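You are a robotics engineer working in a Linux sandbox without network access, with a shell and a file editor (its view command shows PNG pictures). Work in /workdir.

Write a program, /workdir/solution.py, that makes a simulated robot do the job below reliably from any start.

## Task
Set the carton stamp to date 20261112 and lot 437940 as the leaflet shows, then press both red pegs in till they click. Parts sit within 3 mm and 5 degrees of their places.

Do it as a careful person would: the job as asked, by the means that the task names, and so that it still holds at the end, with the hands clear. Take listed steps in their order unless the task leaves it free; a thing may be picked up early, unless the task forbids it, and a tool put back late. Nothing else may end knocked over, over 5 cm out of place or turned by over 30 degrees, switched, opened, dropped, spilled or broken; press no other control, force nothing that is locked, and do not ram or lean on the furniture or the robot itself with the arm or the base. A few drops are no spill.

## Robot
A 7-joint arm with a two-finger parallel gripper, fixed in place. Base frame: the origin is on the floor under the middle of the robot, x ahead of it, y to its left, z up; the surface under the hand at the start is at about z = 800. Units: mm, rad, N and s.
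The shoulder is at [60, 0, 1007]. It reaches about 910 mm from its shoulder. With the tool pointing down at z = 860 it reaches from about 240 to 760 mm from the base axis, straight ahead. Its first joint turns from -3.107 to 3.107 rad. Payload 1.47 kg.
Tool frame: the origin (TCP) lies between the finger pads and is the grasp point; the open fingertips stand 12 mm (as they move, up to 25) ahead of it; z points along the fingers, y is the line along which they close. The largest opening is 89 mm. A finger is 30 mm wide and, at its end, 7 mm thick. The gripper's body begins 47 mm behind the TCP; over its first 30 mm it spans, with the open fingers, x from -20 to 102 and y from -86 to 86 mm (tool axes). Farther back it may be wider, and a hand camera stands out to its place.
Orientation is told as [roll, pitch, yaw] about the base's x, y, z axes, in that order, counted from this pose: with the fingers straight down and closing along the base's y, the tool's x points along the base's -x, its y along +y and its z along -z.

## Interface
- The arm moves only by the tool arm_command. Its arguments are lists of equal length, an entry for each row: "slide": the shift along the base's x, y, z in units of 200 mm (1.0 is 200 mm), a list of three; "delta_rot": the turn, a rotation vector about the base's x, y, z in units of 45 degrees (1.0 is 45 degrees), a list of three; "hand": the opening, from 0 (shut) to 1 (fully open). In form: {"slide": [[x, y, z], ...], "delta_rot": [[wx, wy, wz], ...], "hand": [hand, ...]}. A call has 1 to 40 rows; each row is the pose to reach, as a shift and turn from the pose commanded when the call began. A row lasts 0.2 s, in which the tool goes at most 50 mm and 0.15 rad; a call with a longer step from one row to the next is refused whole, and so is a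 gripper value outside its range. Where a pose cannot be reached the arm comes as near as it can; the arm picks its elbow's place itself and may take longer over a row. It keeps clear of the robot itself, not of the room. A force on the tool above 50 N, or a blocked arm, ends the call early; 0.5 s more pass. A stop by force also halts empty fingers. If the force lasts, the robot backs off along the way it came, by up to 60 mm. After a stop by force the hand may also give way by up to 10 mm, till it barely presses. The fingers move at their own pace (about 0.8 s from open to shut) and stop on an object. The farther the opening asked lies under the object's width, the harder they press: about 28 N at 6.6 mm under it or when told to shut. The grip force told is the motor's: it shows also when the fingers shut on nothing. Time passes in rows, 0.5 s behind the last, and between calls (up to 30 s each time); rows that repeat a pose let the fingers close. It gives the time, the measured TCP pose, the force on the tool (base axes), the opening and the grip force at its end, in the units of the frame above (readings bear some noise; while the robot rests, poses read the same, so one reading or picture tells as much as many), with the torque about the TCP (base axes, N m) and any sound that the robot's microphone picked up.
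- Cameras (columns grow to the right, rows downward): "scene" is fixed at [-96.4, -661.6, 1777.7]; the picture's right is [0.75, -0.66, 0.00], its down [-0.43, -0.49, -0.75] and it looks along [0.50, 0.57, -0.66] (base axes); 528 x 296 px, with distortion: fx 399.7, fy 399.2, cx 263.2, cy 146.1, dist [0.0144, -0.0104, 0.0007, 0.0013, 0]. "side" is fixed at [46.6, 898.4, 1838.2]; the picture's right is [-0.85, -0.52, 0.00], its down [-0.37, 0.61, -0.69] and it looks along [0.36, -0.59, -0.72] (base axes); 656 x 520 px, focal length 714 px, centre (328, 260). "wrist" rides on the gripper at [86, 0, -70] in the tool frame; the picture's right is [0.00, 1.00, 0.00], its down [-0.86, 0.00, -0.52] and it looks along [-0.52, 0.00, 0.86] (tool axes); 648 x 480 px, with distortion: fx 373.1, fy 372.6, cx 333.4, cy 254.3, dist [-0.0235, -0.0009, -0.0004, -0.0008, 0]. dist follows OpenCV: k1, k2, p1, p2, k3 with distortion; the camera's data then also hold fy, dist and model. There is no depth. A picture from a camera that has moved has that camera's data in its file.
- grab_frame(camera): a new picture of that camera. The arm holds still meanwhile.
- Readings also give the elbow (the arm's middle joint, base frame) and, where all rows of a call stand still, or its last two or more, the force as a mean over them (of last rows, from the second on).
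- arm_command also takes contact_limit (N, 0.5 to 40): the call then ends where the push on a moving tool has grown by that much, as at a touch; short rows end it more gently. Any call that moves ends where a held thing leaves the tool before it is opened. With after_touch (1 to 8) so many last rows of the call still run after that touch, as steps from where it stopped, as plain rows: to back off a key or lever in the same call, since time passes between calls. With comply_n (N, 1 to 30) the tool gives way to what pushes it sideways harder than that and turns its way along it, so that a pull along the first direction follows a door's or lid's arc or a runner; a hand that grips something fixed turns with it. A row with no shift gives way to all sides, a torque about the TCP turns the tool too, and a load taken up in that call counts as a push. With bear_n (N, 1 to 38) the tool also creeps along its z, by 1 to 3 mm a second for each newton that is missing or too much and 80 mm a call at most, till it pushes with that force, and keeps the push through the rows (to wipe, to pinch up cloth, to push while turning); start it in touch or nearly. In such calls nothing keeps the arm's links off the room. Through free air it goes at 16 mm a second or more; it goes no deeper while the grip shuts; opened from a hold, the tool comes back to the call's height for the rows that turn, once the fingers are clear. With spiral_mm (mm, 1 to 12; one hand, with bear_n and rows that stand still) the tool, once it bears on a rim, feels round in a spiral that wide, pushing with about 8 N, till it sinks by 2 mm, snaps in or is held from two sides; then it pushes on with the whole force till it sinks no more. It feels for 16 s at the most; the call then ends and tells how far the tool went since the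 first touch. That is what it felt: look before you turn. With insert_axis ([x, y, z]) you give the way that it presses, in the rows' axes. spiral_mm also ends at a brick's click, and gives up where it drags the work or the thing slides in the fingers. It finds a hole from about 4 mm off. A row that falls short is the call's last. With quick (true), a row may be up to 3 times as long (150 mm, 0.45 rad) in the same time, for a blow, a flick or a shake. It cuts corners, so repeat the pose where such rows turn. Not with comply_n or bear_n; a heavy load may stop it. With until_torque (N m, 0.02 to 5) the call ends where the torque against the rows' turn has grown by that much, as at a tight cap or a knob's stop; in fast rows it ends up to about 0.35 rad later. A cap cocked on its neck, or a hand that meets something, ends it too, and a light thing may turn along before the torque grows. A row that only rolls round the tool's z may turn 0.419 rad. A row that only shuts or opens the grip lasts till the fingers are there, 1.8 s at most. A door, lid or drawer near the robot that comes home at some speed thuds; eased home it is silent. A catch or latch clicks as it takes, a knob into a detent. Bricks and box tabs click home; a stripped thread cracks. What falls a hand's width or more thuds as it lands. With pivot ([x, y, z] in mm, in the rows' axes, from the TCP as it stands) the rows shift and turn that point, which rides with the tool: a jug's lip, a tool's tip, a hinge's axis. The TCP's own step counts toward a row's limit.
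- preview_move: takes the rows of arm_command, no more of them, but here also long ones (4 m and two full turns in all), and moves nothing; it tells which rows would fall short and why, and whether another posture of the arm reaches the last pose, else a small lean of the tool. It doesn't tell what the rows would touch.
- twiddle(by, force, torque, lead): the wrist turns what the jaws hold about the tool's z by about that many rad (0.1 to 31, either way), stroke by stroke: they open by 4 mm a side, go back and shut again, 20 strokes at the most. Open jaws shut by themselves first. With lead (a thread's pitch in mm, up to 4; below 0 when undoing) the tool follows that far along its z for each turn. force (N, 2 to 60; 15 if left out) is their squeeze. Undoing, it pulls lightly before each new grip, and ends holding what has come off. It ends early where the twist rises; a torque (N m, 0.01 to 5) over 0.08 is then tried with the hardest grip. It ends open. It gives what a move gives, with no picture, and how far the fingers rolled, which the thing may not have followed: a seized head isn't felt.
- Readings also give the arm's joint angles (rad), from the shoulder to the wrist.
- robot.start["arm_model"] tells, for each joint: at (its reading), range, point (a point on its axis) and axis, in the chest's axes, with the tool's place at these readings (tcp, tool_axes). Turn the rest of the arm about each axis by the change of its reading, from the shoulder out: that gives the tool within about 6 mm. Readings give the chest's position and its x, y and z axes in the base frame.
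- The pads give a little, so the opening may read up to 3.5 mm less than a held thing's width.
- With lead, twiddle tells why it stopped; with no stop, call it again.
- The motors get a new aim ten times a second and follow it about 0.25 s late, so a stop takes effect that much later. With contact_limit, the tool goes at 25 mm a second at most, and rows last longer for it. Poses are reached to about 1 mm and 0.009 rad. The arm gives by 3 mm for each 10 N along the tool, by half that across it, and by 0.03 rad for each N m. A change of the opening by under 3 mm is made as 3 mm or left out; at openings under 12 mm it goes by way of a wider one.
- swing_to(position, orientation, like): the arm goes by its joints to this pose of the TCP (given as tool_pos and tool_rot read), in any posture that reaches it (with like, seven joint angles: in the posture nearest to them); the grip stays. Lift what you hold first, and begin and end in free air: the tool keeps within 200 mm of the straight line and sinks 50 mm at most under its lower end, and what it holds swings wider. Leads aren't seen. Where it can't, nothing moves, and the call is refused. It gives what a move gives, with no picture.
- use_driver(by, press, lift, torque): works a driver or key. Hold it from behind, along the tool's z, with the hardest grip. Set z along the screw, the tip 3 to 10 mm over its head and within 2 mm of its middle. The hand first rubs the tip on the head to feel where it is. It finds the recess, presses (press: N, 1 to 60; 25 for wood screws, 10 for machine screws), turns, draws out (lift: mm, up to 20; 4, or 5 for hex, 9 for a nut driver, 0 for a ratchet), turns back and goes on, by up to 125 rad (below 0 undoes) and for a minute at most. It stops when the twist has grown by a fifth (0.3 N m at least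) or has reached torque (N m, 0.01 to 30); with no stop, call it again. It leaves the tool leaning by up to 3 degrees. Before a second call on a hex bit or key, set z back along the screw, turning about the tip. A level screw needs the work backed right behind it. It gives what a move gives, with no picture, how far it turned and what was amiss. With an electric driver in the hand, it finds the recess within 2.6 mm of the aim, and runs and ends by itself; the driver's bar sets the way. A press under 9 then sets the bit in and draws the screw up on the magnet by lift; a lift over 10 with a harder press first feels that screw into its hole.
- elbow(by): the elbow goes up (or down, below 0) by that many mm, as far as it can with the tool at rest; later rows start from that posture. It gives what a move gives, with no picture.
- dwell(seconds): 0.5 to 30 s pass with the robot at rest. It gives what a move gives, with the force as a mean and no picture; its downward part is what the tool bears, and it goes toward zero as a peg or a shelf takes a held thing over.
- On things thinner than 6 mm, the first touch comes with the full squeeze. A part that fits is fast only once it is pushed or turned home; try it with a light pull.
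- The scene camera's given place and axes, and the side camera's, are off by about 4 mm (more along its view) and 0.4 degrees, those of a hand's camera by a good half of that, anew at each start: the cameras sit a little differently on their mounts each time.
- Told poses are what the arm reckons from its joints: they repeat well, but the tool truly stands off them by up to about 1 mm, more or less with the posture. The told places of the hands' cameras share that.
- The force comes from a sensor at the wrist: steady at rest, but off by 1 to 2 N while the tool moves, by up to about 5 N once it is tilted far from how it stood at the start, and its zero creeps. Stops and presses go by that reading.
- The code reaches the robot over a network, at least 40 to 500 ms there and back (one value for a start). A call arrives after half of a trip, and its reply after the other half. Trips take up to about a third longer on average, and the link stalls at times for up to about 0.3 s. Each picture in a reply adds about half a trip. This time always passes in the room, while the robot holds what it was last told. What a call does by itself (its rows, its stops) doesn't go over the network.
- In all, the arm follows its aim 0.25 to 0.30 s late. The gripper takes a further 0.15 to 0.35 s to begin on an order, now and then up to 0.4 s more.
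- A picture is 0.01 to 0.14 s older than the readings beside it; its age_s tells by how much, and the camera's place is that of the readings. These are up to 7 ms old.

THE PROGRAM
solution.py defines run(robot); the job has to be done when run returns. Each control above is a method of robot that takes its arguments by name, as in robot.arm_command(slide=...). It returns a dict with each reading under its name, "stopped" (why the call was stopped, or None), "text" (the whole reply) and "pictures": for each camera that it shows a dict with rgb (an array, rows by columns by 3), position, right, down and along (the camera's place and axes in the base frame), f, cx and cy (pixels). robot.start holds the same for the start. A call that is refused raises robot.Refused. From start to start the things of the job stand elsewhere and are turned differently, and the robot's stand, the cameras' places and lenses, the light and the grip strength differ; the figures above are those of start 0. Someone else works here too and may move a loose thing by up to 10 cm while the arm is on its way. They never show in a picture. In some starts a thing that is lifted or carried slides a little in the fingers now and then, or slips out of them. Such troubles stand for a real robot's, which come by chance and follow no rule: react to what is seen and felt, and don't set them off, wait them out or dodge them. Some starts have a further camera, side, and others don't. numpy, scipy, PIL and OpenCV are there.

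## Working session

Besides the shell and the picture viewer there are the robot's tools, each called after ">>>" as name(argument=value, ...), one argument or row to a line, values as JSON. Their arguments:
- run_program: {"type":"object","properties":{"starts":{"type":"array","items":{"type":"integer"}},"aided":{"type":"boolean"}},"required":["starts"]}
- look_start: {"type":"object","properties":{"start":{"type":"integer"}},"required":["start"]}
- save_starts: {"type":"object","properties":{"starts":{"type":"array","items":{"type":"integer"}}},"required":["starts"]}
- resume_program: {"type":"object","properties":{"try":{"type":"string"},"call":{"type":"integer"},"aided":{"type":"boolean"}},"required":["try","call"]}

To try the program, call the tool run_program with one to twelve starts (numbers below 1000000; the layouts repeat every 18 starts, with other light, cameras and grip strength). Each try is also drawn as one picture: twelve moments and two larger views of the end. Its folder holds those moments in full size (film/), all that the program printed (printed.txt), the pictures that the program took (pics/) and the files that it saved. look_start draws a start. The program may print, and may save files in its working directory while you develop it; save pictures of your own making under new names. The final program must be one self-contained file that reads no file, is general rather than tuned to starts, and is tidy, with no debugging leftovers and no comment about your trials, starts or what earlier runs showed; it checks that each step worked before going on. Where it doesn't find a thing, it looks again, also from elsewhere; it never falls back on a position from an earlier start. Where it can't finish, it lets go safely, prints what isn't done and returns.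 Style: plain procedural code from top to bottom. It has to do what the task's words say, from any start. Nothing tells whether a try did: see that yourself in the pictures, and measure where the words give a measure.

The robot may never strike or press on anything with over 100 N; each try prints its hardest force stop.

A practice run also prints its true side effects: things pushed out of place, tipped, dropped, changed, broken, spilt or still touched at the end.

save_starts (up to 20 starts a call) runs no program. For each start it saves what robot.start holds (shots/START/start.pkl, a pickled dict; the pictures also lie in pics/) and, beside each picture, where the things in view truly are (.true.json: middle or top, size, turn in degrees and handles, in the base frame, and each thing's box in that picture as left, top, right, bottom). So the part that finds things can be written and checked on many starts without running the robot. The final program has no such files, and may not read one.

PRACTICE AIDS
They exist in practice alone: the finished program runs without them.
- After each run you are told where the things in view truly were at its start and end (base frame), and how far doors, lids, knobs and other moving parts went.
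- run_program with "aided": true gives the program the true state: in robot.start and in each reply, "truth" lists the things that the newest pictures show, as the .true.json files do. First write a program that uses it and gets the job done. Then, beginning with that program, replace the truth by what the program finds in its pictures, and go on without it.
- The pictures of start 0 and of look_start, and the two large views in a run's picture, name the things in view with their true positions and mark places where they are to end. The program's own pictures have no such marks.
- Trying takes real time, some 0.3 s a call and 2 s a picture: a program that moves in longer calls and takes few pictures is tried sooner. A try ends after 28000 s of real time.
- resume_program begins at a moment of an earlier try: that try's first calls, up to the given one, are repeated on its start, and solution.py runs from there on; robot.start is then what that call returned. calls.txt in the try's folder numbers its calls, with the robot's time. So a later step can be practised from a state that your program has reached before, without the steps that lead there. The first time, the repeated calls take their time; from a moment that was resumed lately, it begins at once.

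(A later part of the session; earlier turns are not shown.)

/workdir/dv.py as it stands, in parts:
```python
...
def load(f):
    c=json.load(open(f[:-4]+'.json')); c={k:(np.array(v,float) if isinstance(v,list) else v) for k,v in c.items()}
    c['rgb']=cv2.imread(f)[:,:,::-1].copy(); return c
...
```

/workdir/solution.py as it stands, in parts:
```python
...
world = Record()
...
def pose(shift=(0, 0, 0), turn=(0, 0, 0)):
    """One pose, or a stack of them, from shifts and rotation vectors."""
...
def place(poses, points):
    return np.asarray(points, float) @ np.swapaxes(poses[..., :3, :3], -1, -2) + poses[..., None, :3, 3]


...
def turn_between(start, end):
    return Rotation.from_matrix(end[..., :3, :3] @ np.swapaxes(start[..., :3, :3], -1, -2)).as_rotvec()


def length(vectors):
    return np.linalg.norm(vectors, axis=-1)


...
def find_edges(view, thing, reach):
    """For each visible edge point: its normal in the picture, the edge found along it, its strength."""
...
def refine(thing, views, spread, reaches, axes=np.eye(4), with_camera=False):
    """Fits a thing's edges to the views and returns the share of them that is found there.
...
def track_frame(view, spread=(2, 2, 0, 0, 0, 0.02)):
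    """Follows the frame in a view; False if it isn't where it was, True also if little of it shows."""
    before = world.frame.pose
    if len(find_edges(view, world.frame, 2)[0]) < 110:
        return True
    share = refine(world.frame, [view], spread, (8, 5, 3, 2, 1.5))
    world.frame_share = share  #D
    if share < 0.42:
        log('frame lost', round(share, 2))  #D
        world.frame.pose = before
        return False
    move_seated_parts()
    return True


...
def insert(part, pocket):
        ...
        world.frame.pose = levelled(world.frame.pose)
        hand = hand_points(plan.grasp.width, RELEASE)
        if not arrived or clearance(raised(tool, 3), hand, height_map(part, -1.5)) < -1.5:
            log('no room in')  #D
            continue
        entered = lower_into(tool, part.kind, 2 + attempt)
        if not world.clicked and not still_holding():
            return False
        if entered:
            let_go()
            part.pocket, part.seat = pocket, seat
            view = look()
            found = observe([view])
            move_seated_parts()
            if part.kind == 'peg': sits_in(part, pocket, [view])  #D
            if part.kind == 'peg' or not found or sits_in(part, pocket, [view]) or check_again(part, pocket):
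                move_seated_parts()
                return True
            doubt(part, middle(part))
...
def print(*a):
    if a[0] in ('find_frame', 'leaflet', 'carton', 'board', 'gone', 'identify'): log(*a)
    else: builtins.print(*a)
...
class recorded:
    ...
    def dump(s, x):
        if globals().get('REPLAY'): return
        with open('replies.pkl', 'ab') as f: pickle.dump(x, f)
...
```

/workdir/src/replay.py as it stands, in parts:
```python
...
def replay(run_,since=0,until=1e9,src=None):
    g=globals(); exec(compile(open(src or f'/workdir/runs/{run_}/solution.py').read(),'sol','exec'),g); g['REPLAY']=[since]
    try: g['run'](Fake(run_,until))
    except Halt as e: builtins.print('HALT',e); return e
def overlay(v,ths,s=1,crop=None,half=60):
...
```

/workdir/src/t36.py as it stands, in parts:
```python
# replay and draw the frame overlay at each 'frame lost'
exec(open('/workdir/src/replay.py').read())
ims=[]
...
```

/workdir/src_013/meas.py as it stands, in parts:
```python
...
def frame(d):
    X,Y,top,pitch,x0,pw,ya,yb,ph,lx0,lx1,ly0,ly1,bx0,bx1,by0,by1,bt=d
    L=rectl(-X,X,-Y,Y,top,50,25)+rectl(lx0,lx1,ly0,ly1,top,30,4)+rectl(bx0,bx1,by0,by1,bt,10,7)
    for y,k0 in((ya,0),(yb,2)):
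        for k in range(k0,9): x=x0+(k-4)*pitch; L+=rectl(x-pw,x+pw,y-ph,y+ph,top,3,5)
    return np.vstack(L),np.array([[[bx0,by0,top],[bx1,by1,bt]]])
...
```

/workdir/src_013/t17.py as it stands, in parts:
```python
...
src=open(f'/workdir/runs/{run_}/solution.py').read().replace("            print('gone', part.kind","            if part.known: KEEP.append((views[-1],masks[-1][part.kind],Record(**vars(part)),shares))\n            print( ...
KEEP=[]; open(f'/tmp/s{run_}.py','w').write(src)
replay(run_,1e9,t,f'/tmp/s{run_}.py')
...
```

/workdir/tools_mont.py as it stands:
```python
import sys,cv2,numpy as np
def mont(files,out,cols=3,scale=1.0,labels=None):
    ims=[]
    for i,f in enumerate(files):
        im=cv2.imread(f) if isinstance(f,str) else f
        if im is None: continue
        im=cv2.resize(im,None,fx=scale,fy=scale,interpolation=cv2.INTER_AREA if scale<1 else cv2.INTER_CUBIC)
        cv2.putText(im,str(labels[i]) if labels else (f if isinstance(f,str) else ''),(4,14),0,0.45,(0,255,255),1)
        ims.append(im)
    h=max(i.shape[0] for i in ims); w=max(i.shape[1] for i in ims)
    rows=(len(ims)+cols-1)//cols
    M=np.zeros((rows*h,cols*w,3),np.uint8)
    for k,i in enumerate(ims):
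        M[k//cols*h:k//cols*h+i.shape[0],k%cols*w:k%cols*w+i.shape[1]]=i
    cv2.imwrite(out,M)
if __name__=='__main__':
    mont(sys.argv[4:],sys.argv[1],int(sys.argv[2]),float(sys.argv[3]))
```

```bash
cd /workdir && cat > src/t37.py <<'E'
# replay; at each track_frame compare single start with multi-start
exec(open('/workdir/src/replay.py').read())
def probe(view,spread,before,share):
    got=world.frame.pose; fits=[]
    for sx,sy,a in [(0,0,0),(4,0,0),(-4,0,0),(0,4,0),(0,-4,0),(0,0,.035),(0,0,-.035)]:
        world.frame.pose=before@pose((sx,sy,0),(0,0,a))
        for _ in range(2): s=refine(world.frame,[view],spread,(8,5,3,2,1.5))
        fits.append((s,world.frame.pose))
    n=len(find_edges(view, world.frame, 2)[0])
    world.frame.pose=got
    s,b=max(fits,key=lambda f:f[0])
    d=lambda p,q:((np.linalg.inv(p)@q)[:3,3].round(1),round(np.degrees(turn_between(p,q)[2]),1))
    far=length(b[:3,3]-got[:3,3])
    if share<0.6 or far>1 or length(before[:3,3]-got[:3,3])>1.8: builtins.print(round(world.reply['clock']),'L',world.looks,'held' if world.held else '    ',n,round(share,2),*d(before,got),'| multi',round(s,2),*d(before,b),np.round([f[0] for f in fits],2))
for run_ in sys.argv[1:]:
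    src=open(f'/workdir/runs/{run_}/solution.py').read().replace("    world.frame_share = share","    probe(view,spread,before,share)\n    world.frame_share = share")
    f=f'/tmp/s{run_}.py'; open(f,'w').write(src); builtins=__import__('builtins'); builtins.print(run_)
    replay(run_,1e9,1e9,f)
E
(python3 src/t37.py 021_start195 > /tmp/a.txt 2>&1 &  python3 src/t37.py 021_start200 > /tmp/b.txt 2>&1; wait; cat /tmp/a.txt /tmp/b.txt | cut -c1-150)
```

```text
021_start195
57 L 14      244 0.58 [-0.2  0.   0. ] 0.4 | multi 0.58 [-0.2  0.   0. ] 0.4 [0.57 0.43 0.58 0.57 0.57 0.55 0.57]
91 L 20 held 241 0.55 [ 0.  -1.2  0.5] -0.2 | multi 0.72 [ 0.3 -1.5  1.2] -0.5 [0.71 0.42 0.43 0.43 0.71 0.72 0.7 ]
117 L 24 held 255 0.73 [0.9 0.4 1.5] -0.0 | multi 0.73 [1.  0.4 1.5] -0.0 [0.73 0.6  0.62 0.52 0.73 0.73 0.73]
128 L 26      116 0.7 [ 0.7 -0.5  0. ] 0.6 | multi 0.76 [0.7 1.2 0. ] 0.4 [0.71 0.54 0.51 0.72 0.71 0.76 0.61]
166 L 32 held 248 0.75 [0.2 2.2 1.4] 0.2 | multi 0.75 [0.1 2.3 1.5] 0.2 [0.75 0.73 0.61 0.52 0.45 0.75 0.75]
207 L 38      175 0.86 [-3.1 -0.2  0. ] -0.1 | multi 0.85 [-3.1 -0.2  0. ] -0.1 [0.84 0.7  0.85 0.85 0.84 0.85 0.84]
207 L 38      261 0.86 [ 1.8 -0.8  0. ] -0.4 | multi 0.86 [ 1.8 -0.8  0. ] -0.4 [0.86 0.86 0.86 0.86 0.86 0.86 0.86]
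213 L 39      135 0.67 [1.9 0.6 0. ] 0.3 | multi 0.68 [2.  0.6 0. ] 0.3 [0.68 0.68 0.68 0.68 0.68 0.68 0.68]
510 L 88 held 231 0.68 [-0.1 -1.7  1. ] -0.1 | multi 0.76 [-1.  -1.7  0.7] -0.1 [0.7  0.63 0.69 0.36 0.69 0.76 0.69]
538 L 92 held 146 0.47 [ 2.5 -1.3 -2.2] 0.0 | multi 0.89 [1.  2.3 1.3] 0.0 [0.43 0.45 0.44 0.56 0.42 0.89 0.26]
560 L 93      164 0.33 [-1.6  0.6  0. ] 1.5 | multi 0.72 [-2.   2.9  0. ] 0.2 [0.71 0.26 0.34 0.72 0.28 0.72 0.42]
598 L 104 held 126 0.86 [1.5 0.9 1.1] 0.0 | multi 0.88 [1.8 0.9 1.2] 0.0 [0.85 0.86 0.78 0.54 0.42 0.85 0.88]
625 L 112      144 0.59 [1.7 0.1 0. ] 0.4 | multi 0.6 [1.9 0.1 0. ] 0.4 [0.58 0.57 0.57 0.6  0.54 0.58 0.59]
668 L 116      202 0.73 [-2.4  1.6  0. ] -0.2 | multi 0.73 [-2.4  1.6  0. ] -0.2 [0.73 0.73 0.73 0.73 0.73 0.73 0.73]
701 L 121 held 123 0.57 [-0.7 -0.4 -1.8] -0.4 | multi 0.65 [ 6.4 -1.3  1.2] -0.2 [0.55 0.65 0.55 0.36 0.64 0.55 0.63]
738 L 126      187 0.69 [0.7 2.7 0. ] -0.0 | multi 0.7 [0.7 2.8 0. ] -0.1 [0.69 0.7  0.69 0.7  0.7  0.7  0.69]
773 L 130      184 0.63 [1.  0.7 0. ] 0.6 | multi 0.85 [ 1.  -2.9  0. ] 0.6 [0.69 0.85 0.68 0.69 0.85 0.83 0.69]
781 L 134      205 0.67 [-1.7 -2.6  0. ] -0.3 | multi 0.67 [-1.9 -2.7  0. ] -0.3 [0.67 0.66 0.67 0.66 0.67 0.67 0.66]
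902 L 152      230 0.78 [ 2.  -0.1  0. ] 0.1 | multi 0.79 [ 2.  -0.1  0. ] 0.1 [0.79 0.79 0.67 0.4  0.52 0.79 0.79]
902 L 152      259 0.62 [-0.7  0.8  0. ] 0.0 | multi 0.65 [-0.8  5.3  0. ] -0.1 [0.62 0.46 0.63 0.65 0.62 0.62 0.63]
The stamp is set to date 20261112 and lot 437940, and both pegs have clicked.
021_start200
102 L 17      191 0.46 [-0.9 -0.7  0. ] -0.5 | multi 0.49 [-0.9 -0.7  0. ] -0.5 [0.49 0.36 0.46 0.38 0.48 0.47 0.46]
132 L 21      226 0.54 [-0.3 -0.6  0. ] -0.1 | multi 0.56 [-0.3 -0.6  0. ] -0.1 [0.55 0.48 0.46 0.37 0.37 0.55 0.56]
158 L 25      428 0.75 [ 2.4 -2.2  0. ] 0.0 | multi 0.74 [ 2.5 -2.3  0. ] 0.0 [0.74 0.74 0.57 0.74 0.74 0.74 0.74]
179 L 28 held 245 0.66 [-1.4  1.7  0.7] 0.1 | multi 0.66 [-1.5  1.7  0.7] 0.2 [0.66 0.6  0.66 0.62 0.37 0.63 0.65]
199 L 29      243 0.57 [-0.5 -0.3  0. ] -0.1 | multi 0.59 [-0.5 -0.3  0. ] -0.0 [0.58 0.49 0.56 0.58 0.29 0.59 0.59]
261 L 37      275 0.52 [-0.5  0.2  0. ] -0.1 | multi 0.53 [-0.5  0.2  0. ] -0.1 [0.53 0.37 0.48 0.4  0.5  0.53 0.52]
322 L 45      337 0.69 [ 0.5 -2.2  0. ] 0.3 | multi 0.7 [ 0.5 -2.2  0. ] 0.3 [0.7  0.68 0.59 0.69 0.69 0.7  0.69]
341 L 48 held 257 0.72 [0.1 1.9 0.9] -0.2 | multi 0.72 [0.1 1.9 0.8] -0.2 [0.72 0.62 0.72 0.72 0.43 0.72 0.72]
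372 L 53      170 0.65 [ 2. -3.  0.] -0.1 | multi 0.68 [ 2.  -3.6  0. ] -0.4 [0.66 0.66 0.56 0.66 0.68 0.65 0.68]
407 L 57      261 0.63 [-0.4  6.8  0. ] -0.1 | multi 0.69 [-0.6  8.1  0. ] 0.3 [0.68 0.5  0.69 0.69 0.68 0.68 0.67]
454 L 62 held 265 0.59 [-2.3 -2.6 -0.9] 0.2 | multi 0.64 [-1.9 -3.3  0.7] 0.3 [0.64 0.3  0.63 0.53 0.63 0.27 0.63]
560 L 75      209 0.69 [-0.6 -0.1  0. ] -0.2 | multi 0.72 [-2. -0.  0.] -0.2 [0.7  0.69 0.72 0.33 0.29 0.69 0.69]
630 L 87      180 0.56 [ 0.9 -2.2  0. ] -0.4 | multi 0.6 [ 0.9 -2.4  0. ] -0.4 [0.6  0.57 0.59 0.57 0.58 0.59 0.59]
654 L 90 held 220 0.35 [-0.5  1.   0.4] -0.8 | multi 0.75 [-1.1  2.8  0.7] 0.3 [0.75 0.34 0.33 0.73 0.38 0.72 0.38]
704 L 99      264 0.84 [2.6 1.3 0. ] 0.0 | multi 0.82 [4.4 1.3 0. ] -0.0 [0.81 0.8  0.76 0.8  0.38 0.8  0.82]
704 L 99      123 0.72 [-2.6  0.6  0. ] 0.3 | multi 0.75 [-2.6  0.7  0. ] 0.4 [0.75 0.54 0.75 0.5  0.55 0.2  0.74]
704 L 99      179 0.54 [ 1.4 -2.8  0. ] -0.4 | multi 0.55 [ 3.7 -2.8  0. ] -0.4 [0.55 0.54 0.47 0.24 0.55 0.54 0.54]
803 L 114      181 0.47 [ 2.3 -0.2  0. ] -0.2 | multi 0.51 [ 1.7 -0.2  0. ] -0.2 [0.48 0.48 0.51 0.43 0.48 0.48 0.48]
828 L 117      118 0.53 [-1.3  0.   0. ] 0.1 | multi 0.54 [-1.3  0.1  0. ] 0.1 [0.52 0.41 0.53 0.51 0.43 0.52 0.54]
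874 L 124      84 0.49 [ 1.4 -3.2  0. ] -0.1 | multi 0.52 [ 4.6 -3.5  0. ] -0.1 [0.47 0.51 0.48 0.52 0.48 0.51 0.48]
996 L 134 held 131 0.38 [-2.4 -0.9 -1. ] 0.4 | multi 0.77 [-1.7  3.7  0.8] -0.0 [0.34 0.32 0.33 0.77 0.36 0.76 0.37]
1047 L 143      165 0.78 [-1.5  1.6  0. ] 0.4 | multi 0.79 [-1.6  1.6  0. ] 0.4 [0.79 0.66 0.79 0.63 0.47 0.79 0.79]
1047 L 143      148 0.45 [ 1.7 -0.6  0. ] 0.6 | multi 0.48 [ 2.6 -2.9  0. ] -0.6 [0.41 0.41 0.46 0.23 0.48 0.39 0.3 ]
1063 L 147      124 0.6 [-1.4 -2.4  0. ] -0.6 | multi 0.61 [-1.4 -2.5  0. ] -0.6 [0.61 0.59 0.6  0.53 0.6  0.36 0.44]
1063 L 147      103 0.59 [ 3.3 -1.4  0. ] 0.3 | multi 0.57 [ 4.4 -1.4  0. ] 0.2 [0.57 0.57 0.55 0.57 0.57 0.57 0.57]
1074 L 148      119 0.58 [-2.1  0.9  0. ] -0.2 | multi 0.59 [-2.2  0.9  0. ] -0.2 [0.58 0.45 0.58 0.58 0.47 0.58 0.59]
The stamp is set to date 20261112 and lot 437940, and both pegs have clicked.
```

```bash
cd /workdir && awk '{t=$1+0} t>=690 && t<=745' runs/021_start195/trace.txt | grep -v ' ease \| press ' | cut -c1-150; cat src/t22.py | head -30; python3 src/t22.py '021*' | tail -20
```

```text
693s L120 gripped 0.46 [ 0. -0.  0.] [-1.2  1.  -0. ] [0.3 0.4 0.1] [-0.2 -0.3 -0.1] 16.0
701s L121 grip 0.57 0.46 0.2 [ 0.  -0.   0.1]
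701s L121 frame (30.5, 8) 0.57 [-0.3  0.7 -1.8]
706s L121 SHORT stopped in row 5: the force on the tool changed by as much as was asked; the commanded pose now lies on the row's line, as far along a
706s L121 in peg [-0.2 -0.5 18.3] [ 0.4  0.3 12.3] [-0.5, -0.3, 1.9] lean 0 16.0 ["stopped in row 5: the force on the tool changed by as much as was a
708s L121 bear [ 0.3  0.2 12.1] [-6.1, 0.6, 12.7]
710s L121 wiggle [ 0.3  0.1 12. ] [-6.7, 0.7, 12.8]
711s L121 wiggle [ 0.4 -0.2 11.8] [-6.1, 0.1, 11.0]
712s L121 wiggle [0.3 0.  9.5] [-5.0, 0.8, 11.2]
714s L121 wiggle [0.6 0.1 6.7] [-6.3, 0.3, 11.7]
727s L122 sits 0.85 [ 0.3  0.8 -0. ] 1.1
727s L122 examine peg None [421. -12. 814.]
738s L126 identify peg None [0.55 0.55 0.55 0.54 0.52 0.3 ] 96 [419.1 -11.7 810.9] [1.   0.   0.01]
import re,glob,sys,numpy as np
np.set_printoptions(suppress=True,precision=2)
V=r'\[([^\]]*)\]'
f=lambda s:np.array(s.replace(',',' ').split(),float)
for pat in sys.argv[1:]:
  rows=[]
  for d in sorted(glob.glob(f'/workdir/runs/{pat}/trace.txt')):
    cur=None; R=[]
    for l in open(d):
        m=re.search(r' in (\(.*?\)|peg|block) '+V+' '+V,l)
        if m: cur=dict(peg=m[1]=='peg' or ', 8)' in m[1],at=f(m[2]),first=f(m[3]),last=f(m[3]),n=0,sits=None); R.append(cur)
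        m=re.search(r' (bear|spiral) '+V,l)
        if m and cur: cur['last']=f(m[2]); cur['n']+=1
        m=re.search(r' sits ([\d.]+) '+V,l)
        if m and cur and cur['sits'] is None: cur['sits']=f(m[2])
    rows+=R
  for peg in (0,1):
    R=[r for r in rows if r['peg']==peg and r['sits'] is not None]
    if not R: continue
    print(pat,'peg' if peg else 'block',len(R),'direct',sum(r['first'][2]<6.5 for r in R),'bear',sum(r['n']==1 for r in R),'spiral',sum(r['n']==2 for r in R))
    print('  sits',np.mean([r['sits'] for r in R],0),np.std([r['sits'] for r in R],0))
    for name,S in(('direct',[r for r in R if r['first'][2]<6.5]),('hit',[r for r in R if r['first'][2]>=6.5])):
        if S: print('  ',name,'first',np.mean([r['first'] for r in S],0),np.std([r['first'] for r in S],0),'last',np.mean([r['last'] for r in S],0),np.std([r['last'] for r in S],0))
021* block 130 direct 90 bear 35 spiral 6
  sits [-0.08  0.27  0.16] [0.27 0.27 0.38]
   direct first [ 0.02  0.2  -0.13] [0.67 0.31 0.64] last [ 0.02  0.2  -0.13] [0.67 0.32 0.63]
   hit first [-0.13  0.21 10.08] [0.63 0.36 1.21] last [-0.25  0.39  3.75] [1.31 0.47 4.94]
021* peg 18 direct 1 bear 16 spiral 2
  sits [ 0.22  0.58 -0.03] [0.34 0.34 0.31]
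   direct first [ 0.4 -0.1  5.6] [0. 0. 0.] last [0.5 0.  4.6] [0. 0. 0.]
   hit first [-0.13  0.48 10.01] [0.46 0.39 1.47] last [-0.04  0.48  6.78] [0.47 0.48 2.82]
```

```bash
cd /workdir && cat > src/t38.py <<'E'
# replay; dump the state at each track_frame, and the tool's offset once a part is in
exec(open('/workdir/src/replay.py').read())
import copy
for run_ in sys.argv[1:]:
    src=open(f'/workdir/runs/{run_}/solution.py').read()
    src=src.replace("    share = refine(world.frame, [view], spread, (8, 5, 3, 2, 1.5))\n    world.frame_share = share","    S=copy.deepcopy(dict(frame=world.frame,parts=world.parts,held=world.held,leaflet=world.leaflet,camera_error=world.camera_error))\n    share = refine(world.frame, [view], spread, (8, 5, 3, 2, 1.5))\n    GOT.append(dict(S=S,view=view,spread=spread,got=world.frame.pose,share=share,t=world.reply['clock'],look=world.looks))\n    world.frame_share = share")
    src=src.replace("        if entered:\n","        if entered:\n            GOT[-1].update(pocket=pocket,last=world.tool[:3,3]-tool[:3,3])\n")
    f=f'/tmp/s{run_}.py'; open(f,'w').write(src); GOT=[]
    replay(run_,1e9,1e9,f)
    pickle.dump(GOT,open(f'/tmp/tf_{run_}.pkl','wb'))
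E
(python3 src/t38.py 021_start19{0,1,2,3,4} > /tmp/a.txt 2>&1 &  python3 src/t38.py 021_start{195,196,197,200,204} > /tmp/b.txt 2>&1; wait; cat /tmp/a.txt /tmp/b.txt | cut -c1-150)
```

```text
The stamp is set to date 20261112 and lot 437940, and both pegs have clicked.
Stopped: no free place was found to put a part down
Not done, by row and pocket: date 6, date 7, date 8, lot 3, lot 4, lot 5, lot 6, lot 7, lot 8, date 9, lot 9
The stamp is set to date 20261112 and lot 437940, and both pegs have clicked.
The stamp is set to date 20261112 and lot 437940, and both pegs have clicked.
The stamp is set to date 20261112 and lot 437940, and both pegs have clicked.
The stamp is set to date 20261112 and lot 437940, and both pegs have clicked.
The stamp is set to date 20261112 and lot 437940, and both pegs have clicked.
The stamp is set to date 20261112 and lot 437940, and both pegs have clicked.
The stamp is set to date 20261112 and lot 437940, and both pegs have clicked.
The stamp is set to date 20261112 and lot 437940, and both pegs have clicked.
```

```bash
cd /workdir && cat > src/t39.py <<'E'
exec(open('/workdir/src/replay.py').read())
import copy,time
np.set_printoptions(suppress=True,precision=2,linewidth=200)
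g=globals(); exec(compile(open('/workdir/runs/021_start190/solution.py').read(),'sol','exec'),g); print=builtins.print
world.edges={}
orig=model_edges
def with_digits():
    E=[orig('frame',None)]
    for p in world.parts:
        if p.pocket and p.digit:
            e=orig('block',p.digit); e=e[e[:,2]>29]
            E.append(np.c_[place(p.seat,e[:,:3]),e[:,3:]@p.seat[:3,:3].T])
    return np.vstack(E)
def fit(view,spread,mode):
    before=world.frame.pose; fits=[]
    world.edges['frame','all']=with_digits()
    world.frame.digit='all' if 'd' in mode else None
    for sx,sy,a in [(0,0,0),(4,0,0),(-4,0,0),(0,4,0),(0,-4,0),(0,0,.035),(0,0,-.035)][:7 if 'm' in mode else 1]:
        world.frame.pose=before@pose((sx,sy,0),(0,0,a))
        for _ in range(2): s=refine(world.frame,[view],spread,(8,5,3,2,1.5))
        fits.append((s,world.frame.pose))
    s,world.frame.pose=max(fits,key=lambda f:f[0])
    world.frame.digit=None
    if 'f' in mode: s=refine(world.frame,[view],spread,(3,2,1.5))
    return s,world.frame.pose
R=[]
for run_ in sys.argv[1:]:
    for G in pickle.load(open(f'/tmp/tf_{run_}.pkl','rb')):
        if 'last' not in G: continue
        pk=pose(((G['pocket'][1]-4)*24,G['pocket'][0],5)); true=(G['got']@pk)[:3,3]+G['last']
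        row=[]; sh=[]
        for mode in ('old','','m','d','dm','dmf'):
            vars(world).update(copy.deepcopy(G['S']))
            s,p=(G['share'],G['got']) if mode=='old' else fit(G['view'],G['spread'],mode.replace('old',''))
            row.append(p[:3,:3].T@(true-(p@pk)[:3,3])); sh.append(s)
        R.append((run_,G['t'],G['pocket'],np.array(row),np.array(sh)))
        if max(length(r[:2]-row[0][:2]) for r in row)>0.9: print(run_,round(G['t']),G['pocket'],np.array(sh),*[r[:2].round(1) for r in row])
pickle.dump(R,open(f'/tmp/R_{sys.argv[1]}.pkl','wb'))
E
(python3 src/t39.py 021_start19{0,1,2,3,4} > /tmp/a.txt 2>&1 &  python3 src/t39.py 021_start{195,196,197,200,204} > /tmp/b.txt 2>&1; wait; cat /tmp/a.txt /tmp/b.txt | cut -c1-190); python3 - <<'E'
import pickle,numpy as np
np.set_printoptions(suppress=True,precision=2,linewidth=200)
R=pickle.load(open('/tmp/R_021_start190.pkl','rb'))+pickle.load(open('/tmp/R_021_start195.pkl','rb'))
E=np.array([r[3] for r in R]); S=np.array([r[4] for r in R])
print(len(R)); print('mean',E.mean(0)[:,:2].T); print('std',E.std(0)[:,:2].T); print('mad',np.median(abs(E-np.median(E,0)),0)[:,:2].T); print(S.mean(0),S.min(0))
E
```

```text
021_start190 84 (30.5, 0) [0.53 0.53 0.66 0.53 0.66 0.67] [ 4.4 -0. ] [ 4.4 -0. ] [-1. -0.] [ 4.4 -0. ] [-1. -0.] [-0.8 -0.1]
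021_start190 159 (30.5, 1) [0.56 0.57 0.67 0.57 0.67 0.68] [0.5 0.2] [0.4 0.2] [-1.  0.] [0.4 0.2] [-1.  0.] [-1.  0.]
021_start190 757 (-25.5, 8) [0.54 0.55 0.58 0.83 0.83 0.53] [-0.6 -0.2] [-1.1 -0.3] [-1.5 -0.4] [-0.7 -0.5] [-0.7 -0.5] [-0.7 -0.3]
021_start192 277 (30.5, 6) [0.73 0.72 0.72 0.73 0.73 0.74] [ 1.2 -0.1] [ 1.2 -0.1] [ 1.2 -0.1] [0.2 0.1] [0.2 0.1] [0.5 0.1]
021_start192 426 (-25.5, 3) [0.8  0.81 0.81 0.79 0.8  0.81] [ 1.  -0.7] [ 1.  -0.7] [ 1.  -0.7] [ 0.1 -0.7] [ 0.1 -0.7] [ 1.  -0.7]
021_start193 357 (-25.5, 2) [0.83 0.79 0.8  0.76 0.76 0.79] [-0.   0.5] [-0.3  0.5] [-4.4  0.5] [0.1 0.4] [0.1 0.4] [-0.3  0.5]
021_start193 679 (-25.5, 8) [0.7  0.7  0.7  0.69 0.71 0.71] [0.8 1.6] [0.9 1.6] [0.9 1.6] [0.1 2.2] [0.1 2.2] [0.9 1.6]
021_start194 300 (30.5, 6) [0.66 0.65 0.69 0.53 0.71 0.72] [3.  0.1] [4.4 0.2] [-1.   0.1] [2.9 0.2] [-1.8  0.3] [-1.7  0.3]
021_start194 439 (-25.5, 2) [0.81 0.81 0.81 0.75 0.75 0.85] [-0.7  0.5] [-0.7  0.5] [1.4 0.5] [0.2 0.4] [0.2 0.4] [-0.6  0.4]
021_start194 467 (-25.5, 3) [0.76 0.77 0.77 0.73 0.74 0.79] [0.9 0.6] [0.9 0.6] [0.9 0.6] [-0.1  0.5] [-0.1  0.5] [0.8 0.6]
021_start194 521 (-25.5, 5) [0.91 0.89 0.94 0.74 0.74 0.91] [-0.1 -0. ] [-0.1  0. ] [0.9 0. ] [ 0. -0.] [ 0. -0.] [-0.1  0. ]
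021_start194 737 (-25.5, 8) [0.76 0.77 0.77 0.73 0.73 0.76] [-1.   1.3] [-1.   1.4] [-1.   1.4] [-1.9  1.6] [-1.9  1.6] [-1.   1.3]
021_start195 166 (30.5, 4) [0.75 0.75 0.75 0.68 0.68 0.69] [1.2 0.5] [1.2 0.4] [1.2 0.4] [0.2 0.5] [0.2 0.5] [0.9 0.5]
021_start195 378 (30.5, 6) [0.66 0.68 0.69 0.68 0.71 0.67] [-0.2  0.2] [-0.4  0.6] [-0.3  0.8] [-0.5  0.3] [-1.5  0.1] [-1.5  0.1]
021_start195 510 (-25.5, 5) [0.68 0.7  0.76 0.74 0.74 0.73] [-1.6 -0.3] [-1.6 -0.3] [-0.6 -0.3] [-0.7 -0.3] [-0.7 -0.3] [-0.7 -0.3]
021_start195 538 (-25.5, 6) [0.47 0.43 0.89 0.34 0.69 0.81] [-1.6  3.8] [-1.   3.8] [-0.1  0.2] [0.4 2.6] [-0.7  0.1] [-1.2  0.2]
021_start195 701 (30.5, 8) [0.57 0.55 0.65 0.69 0.69 0.64] [ 0.6 -0.4] [ 0.9 -0.4] [-6.3  0.1] [-0.9  0.2] [-0.8  0.2] [-0.6  0.1]
021_start196 218 (30.5, 6) [0.75 0.75 0.75 0.73 0.74 0.72] [0.9 0.4] [0.9 0.4] [0.9 0.4] [-0.1  0.6] [-0.1  0.6] [0.4 0.6]
021_start196 323 (-25.5, 4) [0.8  0.8  0.81 0.79 0.79 0.8 ] [0.  0.3] [0.  0.3] [1.1 0.3] [0.  0.2] [0.  0.2] [0.1 0.3]
021_start196 386 (-25.5, 6) [0.69 0.71 0.71 0.68 0.68 0.84] [-0.1  0.5] [-0.1  0.5] [0.  0.5] [0.7 0.1] [0.7 0.1] [1.6 0.2]
021_start197 153 (30.5, 2) [0.56 0.57 0.64 0.59 0.65 0.64] [-0.2 -0.1] [-0.2 -0.1] [-5.7 -0.1] [-0.3 -0.1] [-5.7 -0.1] [-5.7 -0.1]
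021_start197 378 (30.5, 7) [0.57 0.57 0.63 0.63 0.65 0.57] [-0.7  0.2] [-0.7  0.2] [ 0.4 -0.4] [-0.8  0.2] [-0.7  0.2] [-0.7  0.2]
021_start197 450 (-25.5, 2) [0.76 0.71 0.73 0.72 0.72 0.74] [-3.2 -0.3] [-3.4 -0.3] [-7.7 -0.3] [-2.8 -0.2] [-2.8 -0.2] [-3.1 -0.3]
021_start204 449 (-25.5, 7) [0.85 0.86 0.87 0.79 0.79 0.85] [0.9 0.1] [0.9 0.1] [1.8 0.1] [0.5 0. ] [0.5 0. ] [0.9 0.1]
149
mean [[-0.21 -0.24 -0.41 -0.29 -0.41 -0.39]
 [ 0.22  0.22  0.22  0.19  0.17  0.19]]
std [[0.98 1.03 1.29 0.88 0.87 0.97]
 [0.51 0.51 0.44 0.48 0.44 0.42]]
mad [[0.52 0.6  0.62 0.48 0.52 0.57]
 [0.21 0.22 0.24 0.24 0.24 0.22]]
[0.72 0.73 0.74 0.72 0.74 0.73] [0.47 0.43 0.58 0.34 0.64 0.53]
```

```bash
cd /workdir && cat > src/t40.py <<'E'
exec(open('/workdir/src/t39.py').read().split('R=[]')[0])
ims=[]
for a in sys.argv[1:]:
    run_,t=a.split(':')
    G=[G for G in pickle.load(open(f'/tmp/tf_021_start{run_}.pkl','rb')) if round(G['t'])==int(t)][0]
    vars(world).update(copy.deepcopy(G['S']))
    print((np.linalg.inv(G['got'])@world.frame.pose)[:3,3])
    world.frame.pose=pose(G['last']*(1,1,0))@G['got']
    v=G['view']; v.rgb=(255*(v.rgb/255.)**.7).astype(np.uint8)
    im=overlay(v,[world.frame],3)[::1,350:1650]
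    ims.append(cv2.resize(im,None,fx=.66,fy=.66,interpolation=cv2.INTER_AREA))
mont(ims,'/workdir/view/a.png',2)
E
python3 src/t40.py 197:153 190:84
```

```text
[ 0.53 -0.06 -0.11]
[ 1.82 -1.06 -0.46]
```

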